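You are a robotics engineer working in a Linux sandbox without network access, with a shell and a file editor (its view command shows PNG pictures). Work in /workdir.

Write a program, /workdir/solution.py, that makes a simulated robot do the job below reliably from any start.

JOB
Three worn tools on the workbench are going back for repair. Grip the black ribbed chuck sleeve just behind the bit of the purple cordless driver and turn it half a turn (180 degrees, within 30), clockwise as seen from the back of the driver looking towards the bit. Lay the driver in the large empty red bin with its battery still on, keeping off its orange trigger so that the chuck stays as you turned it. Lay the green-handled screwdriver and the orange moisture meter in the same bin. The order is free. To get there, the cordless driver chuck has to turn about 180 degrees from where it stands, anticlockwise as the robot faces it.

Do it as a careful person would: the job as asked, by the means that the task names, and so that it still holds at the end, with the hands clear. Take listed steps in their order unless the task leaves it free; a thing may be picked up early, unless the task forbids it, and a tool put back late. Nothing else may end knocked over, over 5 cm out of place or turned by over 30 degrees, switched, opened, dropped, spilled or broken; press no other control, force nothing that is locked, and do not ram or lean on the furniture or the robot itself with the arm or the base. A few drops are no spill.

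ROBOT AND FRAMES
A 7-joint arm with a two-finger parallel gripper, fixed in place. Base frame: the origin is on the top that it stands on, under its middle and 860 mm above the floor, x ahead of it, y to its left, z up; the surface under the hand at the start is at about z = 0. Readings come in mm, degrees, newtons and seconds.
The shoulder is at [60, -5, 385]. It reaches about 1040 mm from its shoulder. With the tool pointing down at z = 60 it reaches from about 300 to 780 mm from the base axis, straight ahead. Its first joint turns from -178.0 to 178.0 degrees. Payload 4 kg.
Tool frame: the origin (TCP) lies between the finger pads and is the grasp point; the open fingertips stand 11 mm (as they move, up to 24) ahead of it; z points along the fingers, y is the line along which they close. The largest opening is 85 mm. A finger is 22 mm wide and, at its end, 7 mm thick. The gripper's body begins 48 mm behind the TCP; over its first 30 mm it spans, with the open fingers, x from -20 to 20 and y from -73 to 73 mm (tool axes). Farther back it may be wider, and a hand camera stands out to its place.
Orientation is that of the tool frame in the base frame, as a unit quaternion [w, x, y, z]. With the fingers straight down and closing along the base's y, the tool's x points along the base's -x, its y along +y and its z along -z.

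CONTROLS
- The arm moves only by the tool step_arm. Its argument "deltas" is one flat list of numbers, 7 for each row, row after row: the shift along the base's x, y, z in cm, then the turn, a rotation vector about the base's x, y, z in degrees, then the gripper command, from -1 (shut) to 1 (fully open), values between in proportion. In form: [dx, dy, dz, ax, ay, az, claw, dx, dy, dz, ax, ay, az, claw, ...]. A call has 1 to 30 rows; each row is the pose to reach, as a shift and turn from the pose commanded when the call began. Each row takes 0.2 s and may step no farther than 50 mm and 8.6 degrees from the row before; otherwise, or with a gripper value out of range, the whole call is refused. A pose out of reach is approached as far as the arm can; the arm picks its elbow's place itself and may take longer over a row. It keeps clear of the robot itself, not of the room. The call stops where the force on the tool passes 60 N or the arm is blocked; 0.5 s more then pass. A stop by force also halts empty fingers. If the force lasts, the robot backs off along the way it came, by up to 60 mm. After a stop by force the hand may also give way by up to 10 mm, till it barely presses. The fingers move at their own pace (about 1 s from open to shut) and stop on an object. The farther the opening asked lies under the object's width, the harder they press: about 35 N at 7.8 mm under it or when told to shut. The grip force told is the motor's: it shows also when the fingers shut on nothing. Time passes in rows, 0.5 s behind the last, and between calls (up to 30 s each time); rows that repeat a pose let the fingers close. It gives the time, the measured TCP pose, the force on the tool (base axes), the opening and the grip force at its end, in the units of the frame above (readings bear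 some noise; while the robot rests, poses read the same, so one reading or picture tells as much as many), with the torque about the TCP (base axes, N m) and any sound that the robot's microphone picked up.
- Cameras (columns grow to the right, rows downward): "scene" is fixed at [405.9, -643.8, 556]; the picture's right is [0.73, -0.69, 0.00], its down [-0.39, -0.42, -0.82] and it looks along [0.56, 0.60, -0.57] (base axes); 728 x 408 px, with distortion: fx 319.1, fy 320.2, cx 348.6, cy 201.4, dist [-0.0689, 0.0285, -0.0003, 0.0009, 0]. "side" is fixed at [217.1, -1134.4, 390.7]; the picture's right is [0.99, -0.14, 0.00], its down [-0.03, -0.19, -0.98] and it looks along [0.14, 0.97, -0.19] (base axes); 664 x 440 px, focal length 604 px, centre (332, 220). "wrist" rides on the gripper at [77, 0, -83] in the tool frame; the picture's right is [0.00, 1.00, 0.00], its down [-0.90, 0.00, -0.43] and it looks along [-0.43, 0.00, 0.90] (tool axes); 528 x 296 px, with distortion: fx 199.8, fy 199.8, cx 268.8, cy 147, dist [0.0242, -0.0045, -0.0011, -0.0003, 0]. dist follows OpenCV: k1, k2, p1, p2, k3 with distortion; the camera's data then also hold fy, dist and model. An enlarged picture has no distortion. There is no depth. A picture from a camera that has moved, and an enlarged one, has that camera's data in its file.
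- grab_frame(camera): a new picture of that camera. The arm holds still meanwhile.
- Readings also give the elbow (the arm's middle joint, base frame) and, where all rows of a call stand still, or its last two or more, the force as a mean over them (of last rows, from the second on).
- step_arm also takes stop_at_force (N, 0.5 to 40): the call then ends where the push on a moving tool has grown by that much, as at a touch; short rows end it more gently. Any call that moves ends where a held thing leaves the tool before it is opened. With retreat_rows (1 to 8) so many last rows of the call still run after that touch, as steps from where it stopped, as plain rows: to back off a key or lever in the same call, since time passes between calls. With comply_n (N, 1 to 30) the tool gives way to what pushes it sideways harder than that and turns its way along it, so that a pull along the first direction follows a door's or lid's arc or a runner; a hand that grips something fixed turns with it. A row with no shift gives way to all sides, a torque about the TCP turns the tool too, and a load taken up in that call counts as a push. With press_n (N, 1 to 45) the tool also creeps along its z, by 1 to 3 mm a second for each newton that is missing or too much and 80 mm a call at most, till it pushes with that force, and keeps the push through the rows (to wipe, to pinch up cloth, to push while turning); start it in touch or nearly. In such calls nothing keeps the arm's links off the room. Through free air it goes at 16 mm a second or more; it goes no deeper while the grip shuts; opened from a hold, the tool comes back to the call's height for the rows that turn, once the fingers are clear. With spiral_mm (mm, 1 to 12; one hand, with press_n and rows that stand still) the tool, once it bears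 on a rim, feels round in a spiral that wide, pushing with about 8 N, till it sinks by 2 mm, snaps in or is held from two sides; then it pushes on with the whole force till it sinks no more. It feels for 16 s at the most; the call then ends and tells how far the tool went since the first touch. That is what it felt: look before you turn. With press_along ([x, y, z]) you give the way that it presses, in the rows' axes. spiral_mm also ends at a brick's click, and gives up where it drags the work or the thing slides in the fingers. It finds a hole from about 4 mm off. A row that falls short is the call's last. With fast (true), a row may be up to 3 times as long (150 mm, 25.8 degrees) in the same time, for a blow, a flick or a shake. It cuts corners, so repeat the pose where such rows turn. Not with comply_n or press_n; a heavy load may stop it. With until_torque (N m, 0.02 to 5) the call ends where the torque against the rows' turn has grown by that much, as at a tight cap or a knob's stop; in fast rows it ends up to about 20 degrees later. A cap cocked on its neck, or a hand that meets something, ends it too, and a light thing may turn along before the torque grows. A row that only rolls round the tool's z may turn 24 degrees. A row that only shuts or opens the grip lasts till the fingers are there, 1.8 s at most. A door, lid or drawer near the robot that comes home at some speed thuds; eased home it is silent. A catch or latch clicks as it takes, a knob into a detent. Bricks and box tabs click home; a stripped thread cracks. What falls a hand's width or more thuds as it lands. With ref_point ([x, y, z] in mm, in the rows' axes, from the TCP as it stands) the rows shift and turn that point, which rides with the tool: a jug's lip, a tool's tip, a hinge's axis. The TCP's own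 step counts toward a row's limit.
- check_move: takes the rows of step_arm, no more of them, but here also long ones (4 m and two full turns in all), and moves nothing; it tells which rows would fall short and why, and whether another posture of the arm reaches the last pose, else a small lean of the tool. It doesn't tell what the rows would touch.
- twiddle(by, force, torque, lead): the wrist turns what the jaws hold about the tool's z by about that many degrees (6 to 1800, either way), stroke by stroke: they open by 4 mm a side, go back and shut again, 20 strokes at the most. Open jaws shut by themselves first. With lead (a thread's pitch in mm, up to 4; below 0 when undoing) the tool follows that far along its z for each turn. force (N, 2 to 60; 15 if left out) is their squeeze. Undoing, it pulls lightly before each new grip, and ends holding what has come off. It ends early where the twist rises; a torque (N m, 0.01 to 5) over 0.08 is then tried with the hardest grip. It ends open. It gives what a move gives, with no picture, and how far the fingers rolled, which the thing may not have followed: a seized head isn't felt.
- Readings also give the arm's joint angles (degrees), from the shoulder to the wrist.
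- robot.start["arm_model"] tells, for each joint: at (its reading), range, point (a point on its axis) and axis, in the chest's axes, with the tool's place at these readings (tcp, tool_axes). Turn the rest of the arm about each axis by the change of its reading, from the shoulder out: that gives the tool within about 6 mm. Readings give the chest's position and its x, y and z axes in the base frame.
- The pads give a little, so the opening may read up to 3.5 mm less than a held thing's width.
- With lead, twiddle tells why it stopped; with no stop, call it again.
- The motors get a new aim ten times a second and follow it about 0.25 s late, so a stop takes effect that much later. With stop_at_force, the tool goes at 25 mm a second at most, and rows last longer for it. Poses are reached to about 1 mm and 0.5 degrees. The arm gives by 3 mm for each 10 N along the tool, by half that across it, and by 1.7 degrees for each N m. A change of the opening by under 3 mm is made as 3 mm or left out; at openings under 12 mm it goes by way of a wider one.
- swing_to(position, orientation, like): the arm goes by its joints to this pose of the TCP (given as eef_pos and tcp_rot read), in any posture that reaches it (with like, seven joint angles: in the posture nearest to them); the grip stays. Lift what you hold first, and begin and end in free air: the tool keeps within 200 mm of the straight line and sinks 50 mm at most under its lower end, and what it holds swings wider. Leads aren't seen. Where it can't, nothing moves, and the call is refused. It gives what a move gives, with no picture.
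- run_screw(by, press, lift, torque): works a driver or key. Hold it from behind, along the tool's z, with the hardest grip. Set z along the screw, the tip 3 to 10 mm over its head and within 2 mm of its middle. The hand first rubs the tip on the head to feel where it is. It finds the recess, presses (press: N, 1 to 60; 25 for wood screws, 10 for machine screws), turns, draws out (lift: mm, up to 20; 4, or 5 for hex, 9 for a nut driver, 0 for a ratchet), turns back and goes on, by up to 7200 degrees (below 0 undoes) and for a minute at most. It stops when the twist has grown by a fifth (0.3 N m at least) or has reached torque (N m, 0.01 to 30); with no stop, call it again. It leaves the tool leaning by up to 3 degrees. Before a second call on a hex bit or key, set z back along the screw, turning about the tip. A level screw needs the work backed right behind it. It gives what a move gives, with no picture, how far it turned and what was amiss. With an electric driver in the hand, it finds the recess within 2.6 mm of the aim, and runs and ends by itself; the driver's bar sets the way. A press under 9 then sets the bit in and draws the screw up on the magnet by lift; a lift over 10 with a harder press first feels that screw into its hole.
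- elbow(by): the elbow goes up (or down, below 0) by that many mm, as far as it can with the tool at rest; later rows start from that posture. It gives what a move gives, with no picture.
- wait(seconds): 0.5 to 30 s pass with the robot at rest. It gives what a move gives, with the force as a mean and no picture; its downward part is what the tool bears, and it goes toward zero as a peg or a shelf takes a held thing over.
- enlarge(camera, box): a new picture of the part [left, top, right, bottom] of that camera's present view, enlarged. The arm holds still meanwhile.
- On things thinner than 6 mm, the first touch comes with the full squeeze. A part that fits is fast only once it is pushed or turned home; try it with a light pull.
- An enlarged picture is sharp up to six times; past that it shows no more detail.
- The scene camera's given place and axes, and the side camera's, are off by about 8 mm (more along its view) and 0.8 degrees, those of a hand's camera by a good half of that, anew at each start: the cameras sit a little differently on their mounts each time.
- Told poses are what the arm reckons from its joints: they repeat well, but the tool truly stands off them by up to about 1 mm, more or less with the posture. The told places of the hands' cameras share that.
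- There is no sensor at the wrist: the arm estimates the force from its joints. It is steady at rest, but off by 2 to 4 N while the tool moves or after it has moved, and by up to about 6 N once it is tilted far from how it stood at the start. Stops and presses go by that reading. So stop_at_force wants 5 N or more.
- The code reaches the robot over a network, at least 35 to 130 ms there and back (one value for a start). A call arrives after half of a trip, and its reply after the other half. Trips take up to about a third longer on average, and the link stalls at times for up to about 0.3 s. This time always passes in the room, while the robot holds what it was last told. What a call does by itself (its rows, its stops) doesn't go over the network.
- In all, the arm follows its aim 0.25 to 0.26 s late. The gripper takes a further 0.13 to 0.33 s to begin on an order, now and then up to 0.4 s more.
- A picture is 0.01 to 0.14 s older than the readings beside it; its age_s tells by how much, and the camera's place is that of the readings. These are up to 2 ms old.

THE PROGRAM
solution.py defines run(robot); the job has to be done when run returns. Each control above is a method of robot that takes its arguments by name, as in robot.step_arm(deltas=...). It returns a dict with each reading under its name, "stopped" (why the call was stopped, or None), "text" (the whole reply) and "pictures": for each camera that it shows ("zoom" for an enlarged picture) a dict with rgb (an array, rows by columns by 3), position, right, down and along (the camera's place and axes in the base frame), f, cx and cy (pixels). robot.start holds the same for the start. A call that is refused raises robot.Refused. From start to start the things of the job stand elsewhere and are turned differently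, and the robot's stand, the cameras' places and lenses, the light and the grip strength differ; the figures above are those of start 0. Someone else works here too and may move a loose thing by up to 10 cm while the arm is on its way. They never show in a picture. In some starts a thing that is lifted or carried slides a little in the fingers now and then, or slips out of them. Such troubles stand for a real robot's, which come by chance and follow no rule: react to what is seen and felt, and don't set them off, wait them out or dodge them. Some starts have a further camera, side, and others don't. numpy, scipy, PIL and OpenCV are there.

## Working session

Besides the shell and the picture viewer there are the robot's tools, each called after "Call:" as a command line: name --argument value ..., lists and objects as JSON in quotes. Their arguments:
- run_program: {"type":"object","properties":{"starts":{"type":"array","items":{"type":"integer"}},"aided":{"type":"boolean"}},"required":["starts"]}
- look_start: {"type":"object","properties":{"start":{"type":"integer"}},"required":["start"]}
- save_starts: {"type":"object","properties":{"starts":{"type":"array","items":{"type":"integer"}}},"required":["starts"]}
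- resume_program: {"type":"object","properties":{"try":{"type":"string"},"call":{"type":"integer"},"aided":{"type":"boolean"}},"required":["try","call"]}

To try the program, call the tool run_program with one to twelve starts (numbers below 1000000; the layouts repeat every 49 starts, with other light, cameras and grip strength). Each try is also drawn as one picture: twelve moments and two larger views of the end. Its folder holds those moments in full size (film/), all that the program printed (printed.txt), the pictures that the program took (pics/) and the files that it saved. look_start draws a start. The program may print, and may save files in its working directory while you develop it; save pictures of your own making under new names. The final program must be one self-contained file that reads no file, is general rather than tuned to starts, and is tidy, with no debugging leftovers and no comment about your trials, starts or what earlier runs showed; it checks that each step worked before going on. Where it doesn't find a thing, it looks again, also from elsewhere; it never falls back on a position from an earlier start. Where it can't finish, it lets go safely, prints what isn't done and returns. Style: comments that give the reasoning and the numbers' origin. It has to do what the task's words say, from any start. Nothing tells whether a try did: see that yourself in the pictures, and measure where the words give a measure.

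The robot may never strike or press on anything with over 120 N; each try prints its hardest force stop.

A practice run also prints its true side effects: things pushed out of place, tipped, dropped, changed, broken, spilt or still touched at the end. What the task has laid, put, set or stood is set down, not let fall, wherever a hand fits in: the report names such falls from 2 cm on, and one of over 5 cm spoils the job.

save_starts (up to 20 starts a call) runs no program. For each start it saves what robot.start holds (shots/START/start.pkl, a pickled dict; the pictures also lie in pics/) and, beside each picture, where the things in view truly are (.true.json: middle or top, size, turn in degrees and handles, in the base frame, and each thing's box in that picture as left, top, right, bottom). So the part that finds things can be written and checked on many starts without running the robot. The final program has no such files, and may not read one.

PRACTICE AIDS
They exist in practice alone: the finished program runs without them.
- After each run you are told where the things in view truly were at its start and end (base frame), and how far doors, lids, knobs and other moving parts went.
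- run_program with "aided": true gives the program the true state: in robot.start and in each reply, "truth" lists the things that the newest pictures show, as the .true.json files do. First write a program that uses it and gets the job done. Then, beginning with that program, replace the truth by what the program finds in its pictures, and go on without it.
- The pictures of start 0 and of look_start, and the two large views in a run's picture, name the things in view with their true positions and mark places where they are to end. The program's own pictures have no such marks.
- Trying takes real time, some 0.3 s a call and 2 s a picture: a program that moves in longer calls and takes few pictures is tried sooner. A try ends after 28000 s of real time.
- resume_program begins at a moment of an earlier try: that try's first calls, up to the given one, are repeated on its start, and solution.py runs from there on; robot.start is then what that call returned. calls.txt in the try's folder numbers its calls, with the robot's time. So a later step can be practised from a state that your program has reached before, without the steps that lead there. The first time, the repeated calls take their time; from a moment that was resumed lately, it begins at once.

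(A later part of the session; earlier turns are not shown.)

```bash
cd /workdir && cat src/a_*.py src/b_*.py src/c_*.py
```

```text
import collections
import contextlib
import copy
import functools
import itertools

import cv2
import numpy as np
from scipy import ndimage
from scipy.optimize import least_squares
from scipy.spatial import ConvexHull
from scipy.spatial.transform import Rotation

# Lengths are in mm, angles in degrees, forces in N.  A "pose" of a thing is (x, y, yaw) in the base
# frame, followed by (height, pitch, roll) where it need not lie flat on the bench.  A pose of the
# tool is a TCP position p and a rotation matrix R.
X, Y, Z = np.eye(3)


class Trouble(Exception):
    """A step did not work out; the message says what was seen or felt."""


# ------------------------------------------------------------------------------------------
# Geometry
# ------------------------------------------------------------------------------------------

def turn(axis, degrees):
    """Rotation matrix about a unit axis."""
    x, y, z = axis
    k = np.array([[0, -z, y], [z, 0, -x], [-y, x, 0]])
    a = np.radians(degrees)
    return np.eye(3) + np.sin(a) * k + (1 - np.cos(a)) * k @ k


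def rotvec(R):
    return Rotation.from_matrix(R).as_rotvec(degrees=True)


def from_rotvec(v):
    return Rotation.from_rotvec(v, degrees=True).as_matrix()


def from_quaternion(q):
    return Rotation.from_quat(np.roll(q, -1)).as_matrix()


def wrap(degrees):
    return (degrees + 180) % 360 - 180


def heading(degrees):
    return np.array([np.cos(np.radians(degrees)), np.sin(np.radians(degrees)), 0])


def bearing(v):
    return np.degrees(np.arctan2(v[1], v[0]))


def axes_of(pose):
    R = turn(Z, pose[2])
    return R @ turn(Y, pose[4]) @ turn(X, pose[5]) if any(pose[4:]) else R


def placed(points, pose):
    """Points of a thing's own frame in the base frame, for the thing lying at this pose."""
    return np.asarray(points, float) @ axes_of(pose).T + (pose[0], pose[1], sum(pose[3:4]))


def raised(pose, height):
    return np.array([*pose[:3], height, 0, 0])


def compose(outer, inner):
    """The pose that `inner`, given in the frame of `outer`, has in the base frame."""
    x, y, _ = placed((inner[0], inner[1], 0), outer[:3])
    return np.array([x, y, wrap(outer[2] + inner[2]), *outer[3:]])


def inverse(pose):
    return compose((0, 0, -pose[2]), (-pose[0], -pose[1], 0))


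def blend(a, b, share):
    """The pose this share of the way from a to b, turning the shorter way."""
    return np.asarray(a) + share * np.array([b[0] - a[0], b[1] - a[1], wrap(b[2] - a[2])])


def apart(a, b, lever=80):
    """How far two poses differ in mm, a turn counting as its way at the end of this lever."""
    return np.hypot(b[0] - a[0], b[1] - a[1]) + lever * np.radians(abs(wrap(b[2] - a[2])))


def box(x, y, z):
    """Corners of a box, from its three (low, high) spans."""
    return np.array(list(itertools.product(x, y, z)), float)


def rod(*rings):
    """Corners of a round part along x, from rings of (x, y, z, radius)."""
    a = np.radians(np.arange(0, 360, 30))
    return np.vstack([np.c_[np.full(12, x), y + r * np.cos(a), z + r * np.sin(a)]
                      for x, y, z, r in rings])


def hand(azimuth, lean=0, roll=0):
    """Tool orientation with the fingers down and the camera's side towards the azimuth.

    lean tips the wrist away from the camera's side, which keeps the pads upright;
    roll tips it sideways, about the level line of the azimuth."""
    return turn(Z, azimuth) @ turn(X, roll) @ turn(Y, -lean) @ np.diag([1.0, -1, -1])


def tip_ahead(gap):
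    """How far the fingertips stand ahead of the TCP: 11 when open, 24 when shut, since each
    finger swings on a 57 mm link."""
    return np.sqrt(57.1 ** 2 - (gap / 2 - 5) ** 2) - 32


def finger_parts(gap):
    """Convex parts of both fingers and the palm in the tool frame, at this opening."""
    g, tip = gap / 2, tip_ahead(gap)
    swing = np.arctan2(tip + 32, g - 5) - np.radians(49 + 6.8)
    knee = (30.6 + 31.7 * np.cos(swing), -83.5 + 31.7 * np.sin(swing))
    heel = (g + 25.7, tip - 51)

    def link(half_width, *joints):
        return np.vstack([box((-half_width, half_width), (y - 6, y + 6), (z - 6, z + 6))
                          for y, z in joints])

    finger = [np.vstack([box((-11, 11), (g, g + 7), (tip,)), box((-11, 11), (g, g + 14), (tip - 37,))]),
              link(14, (g + 7, tip - 38), heel), link(14, heel, knee),
              link(20, (g + 8, tip - 46), (13, -77))]
    return finger + [part * (1, -1, 1) for part in finger] + [box((-20, 20), (-36, 36), (-80, -48))]


SHOULDER = np.array([60.0, 0, 385])


def radius(p):
    """Level distance from the arm's first axis."""
    return np.hypot(p[0] - SHOULDER[0], p[1] - SHOULDER[1])


# ------------------------------------------------------------------------------------------
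# Pictures
# ------------------------------------------------------------------------------------------

COLOURS = ("other", "orange", "red", "purple", "green", "dark", "dark or green", "grey", "steel")


class Camera:
    """What holds for all pictures of the wrist camera and is learnt from the first ones."""

    def __init__(self):
        self.shift = np.zeros(3)      # true minus told place, in the camera's axes
        self.tilt = np.eye(3)         # turn from the told axes to the true ones
        self.wood = np.zeros(3)       # log colour of the bench: the reference for light and cast

    def set_mount(self, values):
        self.shift, self.tilt = np.array(values[:3]), from_rotvec(values[3:])


def ramp(value, low, high):
    """0 up to low, 1 from high on."""
    return np.clip((value - low) / (high - low), 0, 1)


class View:
    """One wrist picture without distortion, with the pixels that the hand hides marked."""

    def __init__(self, camera, picture, p, R, gap):
        self.camera = camera
        self.focal = np.array([picture["f"], picture.get("fy", picture["f"])], float)
        self.centre = np.array([picture["cx"], picture["cy"]], float)
        self.told_place = np.array(picture["position"], float)
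        self.told_axes = np.array([picture[k] for k in ("right", "down", "along")], float)
        rgb = np.asarray(picture["rgb"], np.float32)
        seen = np.ones(rgb.shape[:2], np.float32)
        if picture.get("dist") is not None:
            K = np.array([[self.focal[0], 0, self.centre[0]], [0, self.focal[1], self.centre[1]], [0, 0, 1]])
            rgb, seen = (cv2.undistort(a, K, np.array(picture["dist"], float)) for a in (rgb, seen))
        self.rgb = rgb
        self.in_frame = seen > 0.99
        self.blinds = [part @ R.T + p for part in finger_parts(gap)]
        self._votes = None

    def behind(self, parts):
        """The same picture with these convex parts counted as hiding the room, too."""
        view = copy.copy(self)
        view.blinds, view._votes = self.blinds + parts, None
        return view

    def forget(self):
        """Drop what was worked out with an earlier wood colour or mount."""
        self._votes = None

    @property
    def place(self):
        return self.told_place + self.camera.shift @ self.told_axes

    @property
    def axes(self):
        return self.camera.tilt @ self.told_axes

    def project(self, points):
        c = (points - self.place) @ self.axes.T
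        return c[..., :2] / np.maximum(c[..., 2:], 5) * self.focal + self.centre

    def on_plane(self, pixels, height):
        """Where the rays through these pixels meet the level plane at this height."""
        flat = (np.asarray(pixels, float) - self.centre) / self.focal
        rays = np.concatenate([flat, np.ones_like(flat[..., :1])], -1) @ self.axes
        return self.place + rays * (height - self.place[2]) / np.minimum(rays[..., 2:], -1e-3)

    def usable(self, margin=3):
        """Pixels that show the room; the margin, in mm at the fingers, is for the mount's error."""
        hidden = np.zeros(self.in_frame.shape, np.uint8)
        for part in self.blinds:
            corners = np.clip(self.project(part), -3000, 3000).astype(np.int32)
            cv2.fillConvexPoly(hidden, cv2.convexHull(corners), 1)
        grow = 2 * int(margin * self.focal[0] / 100) + 1      # the fingers are 100 mm away
        return self.in_frame & (cv2.dilate(hidden, np.ones((grow, grow), np.uint8)) == 0)

    def log_colour(self, blur=0.7):
        """Per pixel: log brightness, log red/green and log blue/green."""
        r, g, b = np.log(cv2.GaussianBlur(self.rgb, (0, 0), blur) + 8).transpose(2, 0, 1)
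        return np.dstack([(r + g + b) / 3, r - g, b - g])

    def votes(self):
        """For each of COLOURS, an image from -1 (surely not) to 1 (surely); 0 where hidden.

        The limits lie halfway between the colours' clusters, measured against the bench's wood."""
        if self._votes is None:
            light, red, blue = (self.log_colour() - self.camera.wood).transpose(2, 0, 1)
            cool = 0.88 * blue - 0.48 * red       # along the line from wood (0) to grey (0.25)
            rosy = 0.88 * red + 0.48 * blue       # across it
            grey = ramp(cool, 0.06, 0.18) * ramp(-abs(rosy), -0.17, -0.07)
            dark = grey * ramp(-light, 0.1, 0.4)
            green = ramp(-rosy, 0.09, 0.21) * ramp(-blue, -0.27, -0.15)
            warm = ramp(-blue - 0.3 * red, -0.11, -0.05)      # parts orange from red, even in a glare
            share = {
                "other": np.full(light.shape, 0.5),
                "orange": ramp(red + 0.2 * blue, 0.045, 0.11) * warm,
                "red": ramp(red, 0.12, 0.3) * (1 - warm) * ramp(-blue, -0.34, -0.26),
                "purple": ramp(rosy, 0.06, 0.16) * ramp(cool, 0.08, 0.24),
                "green": green * ramp(-light, -0.05, 0.15),
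                "dark": dark,
                "dark or green": np.minimum(dark + green, 1) * ramp(-light, 0.05, 0.3),
                "grey": grey,
                "steel": 0.5 + 0.5 * ramp(cv2.morphologyEx(grey, cv2.MORPH_TOPHAT, np.ones((17, 17))), 0.1, 0.6),
            }
            usable = self.usable()
            self._votes = np.array([cv2.GaussianBlur(2 * share[c] - 1, (0, 0), 0.8) * usable
                                    for c in COLOURS], np.float32), usable
        return self._votes

    def sample(self, image, points, outside=0):
        """The image's values where these points, an array of rows by columns by 3, appear."""
        uv = self.project(points).astype(np.float32)
        return cv2.remap(image, uv, None, cv2.INTER_LINEAR, borderValue=(outside,) * 4)


# ------------------------------------------------------------------------------------------
# The things of the job, as convex coloured parts measured in close pictures.  A part that sits
# on another is listed after it.
# ------------------------------------------------------------------------------------------

# The driver lies on its side.  Origin: its balance point in the handle; x towards the bit;
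# y from the battery towards the motor.
CHUCK_AXIS = (85, 34)
DRIVER = [
    ("steel", rod((134, *CHUCK_AXIS, 3), (181, *CHUCK_AXIS, 3))),                  # bit
    ("orange", box((32, 47), (23, 48), (26, 42))),                                 # trigger
    ("dark", box((1, 16), (116, 147), (32, 44))),                                  # direction lever
    ("dark", rod((92, *CHUCK_AXIS, 19), (134, *CHUCK_AXIS, 12))),                  # chuck sleeve
    ("dark", rod((70, *CHUCK_AXIS, 26), (91, *CHUCK_AXIS, 20))),                   # clutch ring
    ("purple", rod((-55, *CHUCK_AXIS, 30), (69, *CHUCK_AXIS, 30))),                # motor
    ("purple", box((-33, 53), (-70, -46), (3, 65))),                               # foot
    ("dark", np.vstack([box((-15, 27), (56,), (19, 49)), box((-25, 17), (-48,), (19, 49))])),   # handle
    ("dark", box((-58, -12), (65, 103), (50, 64))),                                # rear cap
    ("dark", box((-38, 58), (-126, -71), (1, 67))),                                # battery
    ("other", box((52, 63), (-112, -88), (18, 50))),                               # its latch
]

# Origin: the middle; x towards the pins.
METER = [
    ("other", box((57, 72), (-13, 13), (12, 16))),                                 # pins
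    ("orange", box((-68, 57), (-27, 27), (2, 27))),                                # case
    ("grey", box((9, 38), (-23, 23), (27, 28))),                                   # display
    ("dark", np.vstack([box((-42, -33), (-8, 8), (28,)), box((-51, -42), (-8, 8), (57,))])),    # switch
]

# Origin: the middle of the handle; x towards the tip.
SCREWDRIVER = [
    ("steel", rod((56, 0, 15, 3), (156, 0, 15, 3))),                                # shaft
    ("green", rod((-49, 0, 15, 7), (-44, 0, 15, 13), (-40, 0, 15, 14))),
    ("green", rod((40, 0, 15, 12), (56, 0, 15, 12))),
    ("dark or green", rod((-39, 0, 15, 14), (-30, 0, 15, 16), (12, 0, 15, 16), (39, 0, 15, 11))),
]

# Origin: the middle of the floor; y along the longer side.
BIN_HALF, BIN_WALL, BIN_RIM, BIN_FLOOR = np.array([150.0, 170.0]), 4, 70, 4
BIN = [("red", box((-BIN_HALF[0], BIN_HALF[0]), (-BIN_HALF[1], BIN_HALF[1]), (0, BIN_RIM)))]

MODELS = {"driver": DRIVER, "meter": METER, "screwdriver": SCREWDRIVER, "bin": BIN}
```

```bash
cd /workdir && cat src/d_*.py src/e_*.py
```

```text
MIDDLE = {"driver": (0, 0, 34), "meter": (0, 0, 14), "screwdriver": (0, 0, 15), "bin": (0, 0, 0)}
KEY_COLOUR = {"driver": "purple", "meter": "orange", "screwdriver": "green", "bin": "red"}
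MAIN_COLOUR = dict(KEY_COLOUR, screwdriver="dark or green")
# Poses in which a thing looks much the same: end for end, or the bin with its sides swapped.
TWINS = {"driver": [(0, 0, 0)], "meter": [(0, 0, 0), (-10, 0, 180)],
         "screwdriver": [(0, 0, 0), (7, 0, 180)], "bin": [(0, 0, 0), (0, 0, 90)]}


# ------------------------------------------------------------------------------------------
# Finding a thing: draw its model into the picture and count the pixels whose colour agrees.
# ------------------------------------------------------------------------------------------

LIKELY, SURE = 0.3, 0.5       # a thing in plain view scores 0.4 to 0.95, a look-alike less
# Which of the shifts along x, y, z and the turns about them are open: in the thing's axes where it
# lies flat or anyhow, in the tool's where it is held.
FLAT, ANYHOW, HELD = [0, 1, 5], [0, 1, 2, 3, 4, 5], [0, 2, 4]


@functools.cache
def footprints(name):
    """For each part the (low, high) corners of the ground that it, or what it sits on, stands over."""
    spans = [np.array([part.min(0), part.max(0)])[:, :2] for _, part in MODELS[name]]
    return np.array([next(host for host in spans if np.all((host[0] <= span.mean(0)) & (span.mean(0) <= host[1])))
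                     for span in spans])


def draw(view, name, pose):
    """The model's colour index + 1 per pixel, the window of the picture that this covers, and
    the share of the model that lies within the frame.  Nearer parts are painted over farther ones."""
    colours, parts = zip(*MODELS[name])
    uv = view.project(placed(np.vstack(parts), pose))
    size = view.rgb.shape[1::-1]
    low = np.clip(np.floor(uv.min(0)), 0, size).astype(int)
    high = np.clip(np.ceil(uv.max(0)) + 1, 0, size).astype(int)
    label = np.zeros((high - low)[::-1], np.uint8)
    if label.size:
        fine = np.round((np.clip(uv, -3000, 3000) - low) * 16).astype(np.int32)
        corners = np.split(fine, np.cumsum([len(part) for part in parts]))
        eye = (view.place - placed((0, 0, 0), pose)) @ axes_of(pose)
        away = np.linalg.norm(np.clip(eye[:2], *footprints(name).transpose(1, 0, 2)) - eye[:2], axis=1)
        for k in np.lexsort((np.arange(len(parts)) * np.sign(eye[2] - 30), -away)):
            hull = cv2.convexHull(corners[k])
            hull -= 6 * np.sign(hull - hull.mean(0)).astype(np.int32)      # filling overshoots by that
            cv2.fillConvexPoly(label, hull, COLOURS.index(colours[k]) + 1, shift=4)
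    return label, np.s_[low[1]:high[1], low[0]:high[0]], np.mean(np.all((uv > 0) & (uv < size), 1))


def tally(view, name, pose):
    """Per colour of the model: the sum of the votes and the pixels seen; and the share seen."""
    label, window, framed = draw(view, name, pose)
    votes, usable = view.votes()
    sums, counts = np.zeros((2, len(COLOURS)))
    if label.size == 0:
        return sums, counts, 0.0
    drawn = cv2.countNonZero(label)
    label *= usable[window]
    for colour in {c for c, _ in MODELS[name]} - {"other"}:
        k = COLOURS.index(colour)
        mask = cv2.compare(label, k + 1, cv2.CMP_EQ)
        counts[k] = cv2.countNonZero(mask)
        sums[k] = cv2.mean(votes[k][window], mask)[0] * counts[k]
    return sums, counts, framed * cv2.countNonZero(label) / max(drawn, 1)


def agreement(views, name, pose):
    """The votes summed over the pictures."""
    return sum(tally(view, name, pose)[0].sum() for view in views)


def nudged(pose, move, pivot, axes):
    """The pose shifted along these axes by move[:3], and turned about them by move[3:]."""
    swing = from_rotvec(axes @ move[3:])
    x, y, height = pivot + swing @ (placed((0, 0, 0), pose) - pivot) + axes @ move[:3]
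    yaw, pitch, roll = Rotation.from_matrix(swing @ axes_of(pose)).as_euler("ZYX", degrees=True)
    return np.array([x, y, yaw, height, pitch, roll])


def unrolled(name, pose, degrees):
    """The pose rolled back about the thing's length."""
    return nudged(pose, np.array([0, 0, 0, -degrees, 0, 0]), placed(MIDDLE[name], pose), axes_of(pose))


def refine(views, name, pose, step, finest=0.35, free=FLAT, about=None):
    """Climb to the best pose nearby, halving the step whenever no neighbour is better.  A step has
    to gain a little, lest the pose drift in a direction that the picture leaves open."""
    best, about = agreement(views, name, pose), about or (placed(MIDDLE[name], pose), axes_of(pose))
    moves = np.diag([1, 1, 1, 0.7, 0.7, 0.7])[free]          # 0.7 degrees are 1 mm at 80 mm
    while step >= finest:
        improved = False
        for move in np.vstack([moves, -moves]):
            trial = nudged(pose, move * step, *about)
            score = agreement(views, name, trial)
            if score > best + 2e-4 * step * abs(best):
                pose, best, improved = trial, score, True
        if not improved:
            step /= 2
    return pose


def spill(view, name, pose):
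    """The sum of votes for the thing's main colour just outside its outline, and their count."""
    label, window, _ = draw(view, name, pose)
    votes, usable = view.votes()
    inside = np.zeros(usable.shape, np.uint8)
    inside[window] = label > 0
    pixel = np.linalg.norm(view.place - placed((0, 0, 0), pose)) / view.focal[0]
    away = cv2.distanceTransform(1 - inside, cv2.DIST_L2, 3) * pixel
    ring = (away > 5) & (away < 15) & usable
    return votes[COLOURS.index(MAIN_COLOUR[name])][ring].sum(), ring.sum()


def quality(views, name, pose):
    """How well the thing is there, from -1 to 1, and the largest share of it that a picture shows.

    All colours together must agree, the key colour must be among them, and the outline must not
    run through something larger of the same colour."""
    results = [tally(view, name, pose) for view in views]
    sums, counts = (sum(r[k] for r in results) for k in (0, 1))
    key = COLOURS.index(KEY_COLOUR[name])
    if counts[key] < 10:
        return -1.0, 0.0
    outside, ring = np.sum([spill(view, name, pose) for view in views], 0)
    score = min(sums.sum() / counts.sum(), sums[key] / counts[key] + 0.4, -outside / max(ring, 1) + 0.1)
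    return score, max(r[2] for r in results)


def guesses(view, name, height):
    """Rough poses that put a part of the key colour on a blob of that colour, best first."""
    key = KEY_COLOUR[name]
    mask = (view.votes()[0][COLOURS.index(key)] > 0).astype(np.uint8)
    count, _, stats, middles = cv2.connectedComponentsWithStats(mask)
    least = {"driver": 600, "meter": 1200, "screwdriver": 60, "bin": 15000}[name]      # mm2
    anchors = [(part.min(0) + part.max(0)) / 2 for colour, part in MODELS[name] if colour == key]
    found = []
    for k in np.argsort(-stats[1:count, cv2.CC_STAT_AREA])[:8] + 1:
        spot = view.on_plane(middles[k], height + anchors[0][2])
        depth = (spot - view.place) @ view.axes[2]
        if stats[k, cv2.CC_STAT_AREA] * (depth / view.focal[0]) ** 2 < least or radius(spot) > 1200:
            continue
        poses = [compose(raised((spot[0], spot[1], yaw), height), (-a[0], -a[1], 0))
                 for a in anchors for yaw in range(0, 360, 15)]
        scores = [agreement([view], name, pose) for pose in poses]
        found += [poses[i] for i in np.argsort(scores)[-2:]]
    return found


def settle(views, name, rough, least_seen, twins=((0, 0, 0),)):
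    """The quality of the best pose that this rough one, or a twin of it, leads to; and that pose."""
    showing = [view for view in views if tally(view, name, rough)[2] > least_seen / 2]
    if not showing:
        return -1.0, rough
    poses = [refine(showing, name, compose(rough, twin), 3.0) for twin in twins]
    pose = max(poses, key=lambda trial: agreement(showing, name, trial))
    score, seen = quality(showing, name, pose)
    return (score if seen > least_seen else -1.0), pose


def find(views, name, height=0, near=None, least_seen=0.6, fallen=False):
    """The pose of the thing in these pictures, or None.  With `near`, that pose is tried first.
    If it may have fallen, it need not lie flat, and its pose is then only a rough one."""
    if near is not None:
        score, pose = settle(views, name, raised(near, height), least_seen)
        if score > SURE:
            return pose[:3]
    rough = []
    for view in views:
        for pose in guesses(view, name, height):
            pose = refine([view], name, pose, 12.0, 3.0)
            score, seen = quality([view], name, pose)
            rough.append((score * min(seen, 0.8), pose))
    rough.sort(key=lambda item: -item[0])
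    score, pose = max((settle(views, name, pose, least_seen, TWINS[name]) for _, pose in rough[:3]),
                      key=lambda item: item[0], default=(-1, None))
    if score <= LIKELY and fallen and rough:
        pose = tumble(views, name, rough[0][1])
        score, seen = quality(views, name, pose)
        score *= score > SURE and seen > least_seen
    return pose[:3] if score > LIKELY else None


def best_fit(views, name, starts, free, about=None):
    """The best pose that the two likeliest of these lead to."""
    def score(pose):
        return agreement(views, name, pose)

    return max((refine(views, name, pose, 6.0, 0.7, free, about) for pose in sorted(starts, key=score)[-2:]), key=score)


def tumble(views, name, flat):
    """The best full pose of a thing that seems to lie at this flat one, either way round."""
    rolls = {"screwdriver": (0,), "meter": range(-180, 180, 45), "driver": range(-30, 31, 15)}[name]
    fits = []
    for twin, roll in itertools.product(TWINS[name], rolls):
        pose = compose(flat, twin)
        starts = [nudged(pose, np.array([0, 0, up, roll, pitch, 0]), placed(MIDDLE[name], pose), axes_of(pose))
                  for up in range(0, 61, 12) for pitch in range(-36, 37, 12)]
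        fits.append(best_fit(views, name, starts, ANYHOW))
    return max(fits, key=lambda pose: agreement(views, name, pose))


def find_in_hand(view, name, expected, p, R):
    """The full pose of a held thing, or None.  Once lifted, it may have slid down the pads and swung
    between them; the freer fit always gains up to a fifth, so it has to gain more to be believed."""
    pose = refine([view], name, expected, 3.0)
    if expected[3] > 12:
        slips = [nudged(expected, np.array([0, 0, down, 0, swing, 0]), p, R)
                 for down in range(0, 33, 8) for swing in range(-40, 41, 8)]
        slipped = best_fit([view], name, slips, HELD, (p, R))
        if agreement([view], name, slipped) > 1.3 * agreement([view], name, pose):
            pose = slipped
    return pose if quality([view], name, pose)[0] > LIKELY else None


def find_askew(views, name, flat):
    """The full pose of a thing that leans on something, from pictures taken from several sides;
    or None if it lies flat after all."""
    pose = tumble(views, name, flat)
    if name == "screwdriver":                                # it is round, so its roll means nothing
        pose = unrolled(name, pose, pose[5])
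    lifted = placed(skin_of(name), pose)[:, 2] - placed(skin_of(name), flat)[:, 2]
    better = agreement(views, name, pose) > 1.3 * agreement(views, name, refine(views, name, flat, 3.0))
    return pose if better and lifted.max() > 15 else None


# ------------------------------------------------------------------------------------------
# Learning the light, the camera's mount and the rest of the bench from overlapping pictures
# ------------------------------------------------------------------------------------------

def learn_wood(camera, views):
    """The bench is the commonest warm but pale colour in the pictures."""
    colours = np.vstack([view.log_colour()[view.usable()][::7] for view in views])
    _, red, blue = colours.T
    warm = colours[(red - blue > 0.15) & (red < 0.35) & (blue < 0)]
    if len(warm) < 200:
        return
    wood = np.median(warm, 0)
    for _ in range(5):
        wood = np.median(warm[np.hypot(*(warm - wood)[:, 1:].T) < 0.1], 0)
    camera.wood = wood
    for view in views:
        view.forget()


def calibrate(camera, views):
    """Find the mount's error as the one under which the wood's grain, laid on z = 0, falls on
    itself in all pictures.  Coarse grain first, for a wide catch, then the fine grain."""
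    spread = np.array([3, 3, 3, 0.3, 0.3, 0.3])          # the mount's stated error, per axis
    ground = grid_around(views, 450, 5)
    light, wood = [], []
    for view in views:
        colour = view.log_colour(1.0) - camera.wood
        plain = (np.hypot(colour[..., 1], colour[..., 2]) < 0.13) & (abs(colour[..., 0]) < 0.6)
        wood.append(cv2.erode((plain & view.usable()).astype(np.float32), np.ones((7, 7))))
        light.append(colour[..., 0].astype(np.float32))
    mount = np.zeros(6)
    for blur in (2.5, 1.0):
        camera.set_mount(mount)
        grain = [masked_blur(a, w, blur) - masked_blur(a, w, 3 * blur) for a, w in zip(light, wood)]
        shown = np.array([view.sample(cv2.erode(w, np.ones((5, 5))), ground) > 0.99
                          for view, w in zip(views, wood)])
        shared = shown.sum(0) >= 2
        points, shown = ground[shared], shown[:, shared]
        if len(points) < 1000:
            return

        def mismatch(values):
            camera.set_mount(values)
            seen = np.array([ndimage.map_coordinates(g, view.project(points).T[::-1], order=1)
                             for view, g in zip(views, grain)])
            return (seen - (seen * shown).sum(0) / shown.sum(0))[shown]

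        scale = 1.5 * np.median(abs(mismatch(mount)))

        def residuals(values):
            return np.r_[mismatch(values) / scale, values / spread]

        def slopes(values):
            return np.array([(residuals(values + step) - residuals(values - step)) / (2 * step.sum())
                             for step in np.diag(spread / 6)]).T

        mount = least_squares(residuals, mount, slopes, loss="cauchy", f_scale=2,
                              x_scale=spread, max_nfev=12).x
    camera.set_mount(np.clip(mount, -4 * spread, 4 * spread))
    for view in views:
        view.forget()


def masked_blur(image, mask, sigma):
    return cv2.GaussianBlur(image * mask, (0, 0), sigma) / (cv2.GaussianBlur(mask, (0, 0), sigma) + 1e-6)


def grid_around(views, margin, cell):
    """Points of the plane z = 0 around the cameras' places, as rows (y) by columns (x) by 3."""
    places = np.array([view.place[:2] for view in views])
    low, high = places.min(0) - margin, places.max(0) + margin
    x, y = np.meshgrid(np.arange(low[0], high[0], cell), np.arange(low[1], high[1], cell))
    return np.dstack([x, y, np.zeros_like(x)])


# Heights tried for each pixel: the floor and shelves under the bench, its top, and things on it.
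HEIGHTS = np.r_[-860, -650, -400, -200, 0:64:8, 64:140:10, 150:330:25].astype(np.float32)
TOP = 4


def pixel_heights(views, features, index):
    """The height of what every second pixel of one picture shows: the one at which the
    neighbouring pictures look the same there."""
    view, own = views[index], features[index][::2, ::2]
    pixels = 2 * np.dstack(np.meshgrid(np.arange(own.shape[1]), np.arange(own.shape[0])))
    apart = np.array([np.linalg.norm(other.place - view.place) for other in views])
    neighbours = [k for k in np.argsort(apart) if apart[k] > 60][:6]
    cost = []
    for height in HEIGHTS:
        points, errors = view.on_plane(pixels, height).astype(np.float32), []
        for k in neighbours:
            other = views[k].sample(features[k], points)
            both = ((other[..., 3] > 0.99) & (own[..., 3] > 0.99)).astype(np.float32)
            weight = cv2.blur(both, (5, 5)) + 1e-6
            change = (other - own)[..., :3] * both[..., None]
            change[..., 0] -= 0.85 * cv2.blur(change[..., 0], (5, 5)) / weight * both    # gloss differs
            error = cv2.blur(np.minimum(abs(change).sum(2), 0.2), (5, 5)) / weight
            errors.append(np.where((weight > 0.5) & (both > 0), error, np.nan))
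        best = np.sort(errors, 0)[:3]                    # the others may have the spot hidden
        count = np.isfinite(best).sum(0)
        cost.append(np.where(count > 0, np.nansum(best, 0) / np.maximum(count, 1), np.nan))
    cost = np.array(cost, np.float32)
    light, red, blue = own[..., 0], own[..., 1] / 1.5, own[..., 2] / 1.5
    cool, rosy = 0.88 * blue - 0.48 * red, 0.88 * red + 0.48 * blue
    wood = (abs(rosy) < 0.06) & (abs(cool) < 0.1)
    concrete = (abs(rosy) < 0.06) & (cool > 0.1) & (cool < 0.3) & (light > -0.5)
    compared = np.isfinite(cost)
    usual = cost[TOP][wood & compared[TOP]]
    cost = np.minimum(np.nan_to_num(cost / (np.median(usual) if usual.size else 0.02), nan=5), 5)
    cost = np.where(compared, cost, np.median(cost, 0))
    # Where the grain says little, colour does: wood is likely the top, concrete the floor.
    cost[:TOP] += np.where(concrete, -0.3, np.where(wood, 0.3, 2))
    cost[TOP] += np.where(wood, -0.15, 1)
    cost[TOP:] += 0.001 * HEIGHTS[TOP:, None, None]
    return np.where(compared[TOP], HEIGHTS[smoothest(cost)], np.nan).astype(np.float32)


def smoothest(cost, step=0.25, jump=1.2):
    """Semi-global matching: the cheapest label per pixel when changing labels costs too."""
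    total = np.zeros_like(cost)
    for axis, way in itertools.product((1, 2), (1, -1)):
        lines, sums = (np.moveaxis(a, axis, 0)[::way] for a in (cost, total))
        run = np.zeros_like(lines[0])
        for line, out in zip(lines, sums):
            run -= run.min(0)
            best = np.minimum(run, jump)
            best[1:] = np.minimum(best[1:], run[:-1] + step)
            best[:-1] = np.minimum(best[:-1], run[1:] + step)
            run = line + best
            out += run
    return total.argmin(0)


CELL = 5


class Bench:
    """A map of all that is not part of the job: its height, and the bench's front edge."""

    def __init__(self, views, poses):
        features, covered = [], []
        for view in views:
            things = np.zeros(view.in_frame.shape, np.uint8)
            for name, pose in poses.items():
                label, window, _ = draw(view, name, pose)
                things[window] |= label
            things = cv2.dilate(things, np.ones((9, 9), np.uint8)) > 0
            colour = (view.log_colour(1.0) - view.camera.wood) * (1, 1.5, 1.5)
            features.append(np.dstack([colour, view.usable() & ~things]).astype(np.float32))
            covered.append((things & view.usable())[::2, ::2].astype(np.float32))
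        surfaces = [pixel_heights(views, features, k) for k in range(len(views))]
        ground = grid_around(views, 450, CELL)

        def seen(images, level, outside):
            return np.array([cv2.remap(image, (view.project(ground + level * Z) / 2).astype(np.float32), None,
                                       cv2.INTER_NEAREST, borderValue=outside) for view, image in zip(views, images)])

        # Each picture votes on each point of a column: seen through, on a surface, or behind one.
        # Behind a thing of the job the bench is taken as bare unless another picture objects.
        levels = np.r_[10:140:6, 150:330:25]
        clear, solid = [], []
        for level in levels:
            above = seen(surfaces, level, np.nan) - level
            through = (above < 0).sum(0) + 0.2 * seen(covered, level, 0).sum(0)
            on, behind = ((above >= 0) & (above < 30)).sum(0), (above >= 30).sum(0)
            clear.append((through > 0) & (through >= on + 0.4 * behind))
            solid.append((on >= 2) & (on > 2 * through))
        clear = np.array(clear)
        clear[:-1] &= clear[1:]
        tops = np.r_[0, levels[1:]]
        height = np.maximum(tops[np.where(clear.any(0), clear.argmax(0), -1)],
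                            np.where(solid, tops[:, None, None], 0).max(0) * ~clear[0])
        # Nails and the like are too thin to be seen, so tall things count as a fifth taller.
        height = cv2.medianBlur(np.where(height > 60, 1.2 * height, height).astype(np.float32), 3)
        # Low specks of under 15 cm2 are mismatches, in the shadow of a thing or at the bench's edge.
        _, labels, stats, _ = cv2.connectedComponentsWithStats((height > 0).astype(np.uint8))
        height[(stats[labels, cv2.CC_STAT_AREA] * CELL ** 2 < 1500) & (height < 45)] = 0
        self.low, self.height = ground[0, 0], height
        on_top = seen(surfaces, 0, np.nan)
        past_it = np.sign((on_top < 0).sum(0) - (on_top == 0).sum(0)) * (height == 0)
        self.outward, self.edge = front_edge(ground, past_it)

    def inland(self, points):
        """How far each point lies behind the front edge."""
        return self.edge - np.asarray(points)[..., :2] @ self.outward


def front_edge(points, votes):
    """The straight line that best parts the points where one sees past the bench (vote 1) from
    those on its top (-1), as its outward normal and its distance from the origin."""
    points, votes = points[votes != 0][::3, :2], votes[votes != 0][::3]
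    best = 0, X[:2], np.inf
    for way in range(360):
        outward = heading(way)[:2]
        along = points @ outward
        order = np.argsort(-along)
        sums = np.cumsum(votes[order])
        if sums.max() > best[0]:
            best = sums.max(), outward, along[order[sums.argmax()]]
    return best[1:]
```

```bash
cd /workdir && cat src/f_*.py src/g_*.py
```

```text
# ------------------------------------------------------------------------------------------
# The arm
# ------------------------------------------------------------------------------------------

UPPER_ARM, FOREARM, WRIST_TO_TCP = 420.8, 314.4, 309.5      # from the arm model's joint axes
LONGEST = 720       # shoulder to wrist: the elbow is still bent by 23 degrees
NEAREST = 255       # wrist to first axis: the elbow is still short of its stop
MOST_BURDEN = 33.7  # N m: the shoulder gives way at about 35
CRUISE = 200        # the hand passes over all that stands on the bench (up to 120 high)
LOOKOUT = 360       # ... and over its back wall (305), before anything is known


def wrist_of(p, R):
    return p - WRIST_TO_TCP * R[:, 2]


def posture(p, R):
    """Joint angles for this tool pose, with the elbow straight up."""
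    reach = wrist_of(p, R) - SHOULDER
    span = np.linalg.norm(reach)

    def corner(a, b, opposite):
        return np.degrees(np.arccos(np.clip((a * a + b * b - opposite ** 2) / (2 * a * b), -1, 1)))

    elbow = 180 - corner(UPPER_ARM, FOREARM, span)
    shoulder = np.degrees(np.arccos(reach[2] / span)) - corner(UPPER_ARM, span, FOREARM)
    M = (turn(Z, bearing(reach)) @ turn(Y, shoulder + elbow)).T @ R * (-1, -1, 1)
    twist, bend, spin = -bearing(M[:, 2]), np.degrees(np.arccos(min(M[2, 2], 1))), -bearing(M[2] * (-1, 1, 1))
    if abs(twist) > 90:                                      # the wrist bends the other way
        twist, bend, spin = wrap(twist + 180), -bend, wrap(spin + 180)
    return np.array([bearing(reach), shoulder, 0, elbow, twist, bend, spin])


def burden(p, R):
    """The shoulder's torque with the driver in the hand.  The arm weighs like 19.4 N at the elbow,
    as much at the wrist and 10 N at the TCP; the driver adds 16 N."""
    way, shoulder = posture(p, R)[:2]
    elbow_out = UPPER_ARM * np.sin(np.radians(shoulder))
    return (19.4 * (elbow_out + radius(wrist_of(p, R))) + 26 * (p - SHOULDER) @ heading(way)) / 1000


def too_far(p, R):
    return np.linalg.norm(wrist_of(p, R) - SHOULDER) > LONGEST


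def within_reach(p, R):
    """Whether the arm gets there with some 20 degrees to spare in its last joint."""
    if too_far(p, R) or radius(wrist_of(p, R)) < NEAREST:
        return False
    joints = posture(p, R)
    return max(abs(joints[6]), abs(wrap(attitude(R)[0] - joints[0]))) < 152


def drawn_in(p, R, most_burden=np.inf):
    """The pose, moved straight towards or away from the arm as far as reach and load demand."""
    wrist = wrist_of(p, R)
    outward = heading(bearing(wrist - SHOULDER))
    p = p + max(NEAREST - radius(wrist), 0) * outward
    while (too_far(p, R) or burden(p, R) > most_burden) and radius(wrist_of(p, R)) > NEAREST:
        p = p - 2 * outward
    return p, R


def attitude(R):
    """The azimuth, lean and roll for which hand() gives this orientation."""
    return (bearing((-R[1, 1], R[0, 1])), np.degrees(np.arctan2(R[2, 0], -R[2, 2])),
            -np.degrees(np.arcsin(R[2, 1])))


def route(start, end):
    """Tool poses about 25 mm apart that go evenly in the wrist's bearing and radius and in the
    hand's attitude to that bearing, so that the last joint never winds up."""
    def polar(p, R):
        way = bearing(wrist_of(p, R) - SHOULDER)
        azimuth, lean, roll = attitude(R)
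        return np.array([way, radius(wrist_of(p, R)), p[2], wrap(azimuth - way), lean, roll])

    a, b = polar(*start), polar(*end)
    count = int(max(abs(b - a) * (10, 1, 1, 3, 5, 5)) / 25) + 2      # mm of motion for each unit
    poses = []
    for way, out, height, azimuth, lean, roll in np.linspace(a, b, count):
        R = hand(way + azimuth, lean, roll)
        x, y, _ = SHOULDER + out * heading(way) + WRIST_TO_TCP * R[:, 2]
        poses.append((np.array([x, y, height]), R))
    return poses


def at_height(p, height):
    return np.array([p[0], p[1], height])


def camera_over(spot, height, side=0):
    """The tool pose that holds the camera over this spot, looking straight down, with the top of
    its picture turned by `side` degrees from straight outward."""
    R = hand(bearing(spot - SHOULDER[:len(spot)]) + side, 25.5)      # its tilt on the hand
    return drawn_in(at_height(spot, height) - R @ (77, 0, -83), R)


class Arm:
    """The robot's controls.  Rows are worked out from the measured pose, which takes up any sag."""

    def __init__(self, robot):
        self.robot, self.camera = robot, Camera()
        self.opening = 85.0
        self.popped = False         # the sound of a push fit coming apart
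        self.read(robot.start)

    def read(self, reply):
        self.p, self.R = np.array(reply["eef_pos"], float), from_quaternion(reply["tcp_rot"])
        self.gap, self.joints = reply["finger_gap"], np.array(reply["joint angles"], float)
        self.popped |= any("heard" in line and "pop" in line for line in reply.get("text", "").splitlines())

    def claw(self):
        return float(np.clip(self.opening / 42.5 - 1, -1, 1))

    def attempt(self, poses, step=40.0, guard=None):
        """Go straight through these tool poses, `step` mm a row, or till the push has grown by
        `guard` N.  Returns why the arm stopped short, or None."""
        rows, (p0, R0) = [], (self.p, self.R)
        for p, R in poses:
            swing = rotvec(R @ R0.T)
            # Turns are slowed in step with shifts, since a degree moves the wrist by 5 mm.
            count = int(max(np.linalg.norm(p - p0) / step, np.linalg.norm(swing) / min(step / 3, 8.4))) + 1
            rows += [(p0 + (p - p0) * k / count, from_rotvec(swing * k / count) @ R0)
                     for k in range(1, count + 1)]
            p0, R0 = p, R
        rows.append(rows[-1])
        options, (p0, R0) = {"stop_at_force": guard} if guard else {}, (self.p, self.R)
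        for first in range(0, len(rows), 30):
            batch = rows[first:first + 30]
            deltas = [np.r_[(p - p0) / 10, rotvec(R @ R0.T), self.claw()] for p, R in batch]
            reply = self.robot.step_arm(deltas=np.ravel(deltas).tolist(), **options)
            self.read(reply)
            if reply["stopped"] or "out of reach" in reply["text"]:
                return reply["stopped"] or "the pose was out of reach"
            p0, R0 = batch[-1]
        return None

    def move(self, poses, step=40.0, guard=None):
        why = self.attempt(poses, step, guard)
        if why:
            raise Trouble(f"the arm stopped at {self.p.round()}: {why}")

    def descend(self, p, R):
        """Go down to this pose, or till a touch; returns whether it was stopped.  The joints'
        friction can feign 10 N as the arm turns back, so a first stop is tried a little harder."""
        return all(self.attempt([(p, R)], 10, guard) for guard in (9, 15))

    def twisted(self):
        """Whether the wrist has flipped over, as it may where it is straight, or the elbow has swung
        far out.  Either soon brings a joint to its stop."""
        return max(abs(self.joints - posture(self.p, self.R))[[2, 6]] / (70, 100)) > 1

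    def rise(self, height):
        """Straight up while the hand may be among things, and only then inward if reach demands.
        Should a joint meet its stop, it will do to have got well above them."""
        if self.p[2] < height - 5:
            low = [drawn_in(at_height(self.p, 130), self.R)] if self.p[2] < 130 < height else []
            why = self.attempt(low + [drawn_in(at_height(self.p, height), self.R)], 30)
            if why and self.p[2] < 170:
                raise Trouble(f"the hand cannot rise: {why}")

    def swing(self, p, R):
        """Go by the joints into the elbow-up posture.  Such a move may sink by 50 mm."""
        self.rise(LOOKOUT)
        p, R = drawn_in(at_height(p, max(p[2], LOOKOUT)), R)
        try:
            self.read(self.robot.swing_to(position=p.tolist(), like=posture(p, R).tolist(),
                                          orientation=np.roll(Rotation.from_matrix(R).as_quat(), 1).tolist()))
        except self.robot.Refused:
            self.move([drawn_in(*pose) for pose in route((self.p, self.R), (p, R))])

    def travel(self, p, R):
        """Take the empty hand over everything to this pose."""
        self.rise(CRUISE)
        over = drawn_in(at_height(p, max(p[2], CRUISE)), R)
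        way = [drawn_in(*pose) for pose in route((self.p, self.R), over)[1:]]
        if self.twisted() or self.attempt(way, 45) or self.twisted():
            self.swing(*over)
            self.move([over])
        if p[2] < CRUISE:
            self.move([drawn_in(p, R)], 25)

    def grip(self, opening):
        """Move the fingers alone; returns the gap at which they end."""
        self.opening = opening
        self.read(self.robot.step_arm(deltas=[0, 0, 0, 0, 0, 0, self.claw()] * 4))
        return self.gap

    def view(self, picture):
        return View(self.camera, picture, self.p, self.R, self.gap)

    def look(self):
        return self.view(self.robot.grab_frame(camera="wrist")["pictures"]["wrist"])


# ------------------------------------------------------------------------------------------
# Clearance
# ------------------------------------------------------------------------------------------

FAR = 60.0      # no clearance counts for more than this
STEEP = 3       # heights are known better than places, so a gap above or below counts thrice

SOLIDS = {name: [part for _, part in model] for name, model in MODELS.items()}
SOLIDS["bin's outline"] = SOLIDS["bin"]
SOLIDS["bin"] = [wall * (side, side, 1) for side in (1, -1) for wall in (
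    box((BIN_HALF[0] - BIN_WALL, BIN_HALF[0]), (-BIN_HALF[1], BIN_HALF[1]), (0, BIN_RIM)),
    box((-BIN_HALF[0], BIN_HALF[0]), (BIN_HALF[1] - BIN_WALL, BIN_HALF[1]), (0, BIN_RIM)))]

# Behind the palm, in the tool frame: the round wrist, the camera, a block opposite, a second camera.
HAND_BODY = [rod((-78, 0, 0, 42), (-310, 0, 0, 46))[:, ::-1], box((36, 98), (-16, 16), (-125, -78)),
             box((-58, -36), (-20, 20), (-120, -80)), box((30, 82), (-46, 46), (-168, -143))]


def skin(parts, spacing):
    """Points about this far apart on the edges and diagonals of convex parts."""
    points = list(parts)
    for part in parts:
        for corners in ConvexHull(part).simplices:
            for a, b in itertools.combinations(part[corners], 2):
                points.append(np.linspace(a, b, int(np.linalg.norm(b - a) / spacing) + 2))
    points = np.vstack(points)
    return points[np.unique(points // (0.7 * spacing), axis=0, return_index=True)[1]]


@functools.cache
def skin_of(name):
    return skin(SOLIDS[name], {"meter": 7, "screwdriver": 8}.get(name, 14))


@functools.cache
def hand_skin(gap):
    return np.vstack([skin(finger_parts(gap), 8), skin(HAND_BODY, 16)])


def hand_at(p, R, gap):
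    return hand_skin(round(gap)) @ R.T + p


class Field:
    """The distance from a solid (negative inside), which is given as levels by rows by columns
    of cells, the first of them at `low`."""

    def __init__(self, solid, low, cell):
        def depth(mask):
            return np.minimum(cv2.distanceTransform(mask.astype(np.uint8), cv2.DIST_L2, 5), FAR) * cell

        self.low, self.cell = low, cell
        self.values = np.array([np.minimum(depth(~layer) - depth(layer) - cell / 2, FAR) for layer in solid])
        for values in (self.values, self.values[::-1]):
            for beyond, layer in zip(values, values[1:]):
                np.minimum(layer, np.maximum(beyond, -cell) + STEEP * cell, out=layer)

    def __call__(self, points):
        cells = ((points - self.low) / self.cell + 0.5).astype(int)
        return self.values.take(np.ravel_multi_index(np.moveaxis(cells, -1, 0)[::-1], self.values.shape, "clip"))


@functools.cache
def field_of(name, cell=2):
    corners = np.vstack(SOLIDS[name])
    low, high = at_height(corners.min(0) - FAR - 4, 0), corners.max(0) + (FAR + 4, FAR + 4, FAR / STEEP + 6)
    solid = np.zeros(((high - low) // cell).astype(int)[::-1], bool)
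    for part in SOLIDS[name]:
        first, last = (((bound - low) // cell).astype(int) for bound in (part.min(0), part.max(0) + 2 * cell))
        cells = np.mgrid[tuple(map(slice, first, last))].reshape(3, -1).T
        faces = ConvexHull(part).equations
        inside = np.all((low + cells * cell) @ faces[:, :3].T + faces[:, 3] < 0.5, 1)
        solid[tuple(cells[inside].T[::-1])] = True
    return Field(solid, low, cell)


@functools.lru_cache(1)
def furniture(bench):
    return Field(np.arange(0, 400, CELL)[:, None, None] < bench.height, bench.low, CELL)


class Room(collections.namedtuple("Room", "bench poses reserved setbacks")):
    """The bench with the things of the job at given poses: as they are, or as they will be."""

    def having(self, poses):
        return self._replace(poses={**self.poses, **poses})

    def reserving(self, solids):
        """With more (name, pose) pairs to keep clear of."""
        return self._replace(reserved=self.reserved + solids)

    def floor(self, pose):
        """The height of what a thing at this pose lies on."""
        inside = np.all(abs(compose(inverse(self.poses["bin"]), pose)[:2]) < BIN_HALF)
        return BIN_FLOOR * inside

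    def base(self, name, pose=None):
        return 0 if name.startswith("bin") else self.floor(self.poses[name] if pose is None else pose)

    def in_bin(self, name):
        """Whether all of the thing lies within the bin's outline."""
        points = placed(skin_of(name), compose(inverse(self.poses["bin"]), self.poses[name]))
        return bool(np.all(abs(points[:, :2]) < BIN_HALF + 3))

    def distance(self, points, name, pose):
        local = placed(points, inverse(pose)) - self.base(name, pose) * Z
        return field_of(name)(local).min(-1)

    def clearance(self, points, *skip):
        """The least distance of each set of points from the furniture and the things not skipped."""
        least = furniture(self.bench)(points).min(-1)
        for name, pose in [item for item in self.poses.items() if item[0] not in skip] + self.reserved:
            least = np.minimum(least, self.distance(points, name, pose))
        return least

    def room_for(self, name, poses, *skip, lift=0):
        """The clearance that the thing would have at each of these poses."""
        points = skin_of(name) + (self.base(name, poses[0]) + lift) * Z
        return np.concatenate([self.clearance(np.array([placed(points, pose) for pose in poses[k:k + 200]]), name, *skip)
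                               for k in range(0, len(poses), 200)])
```

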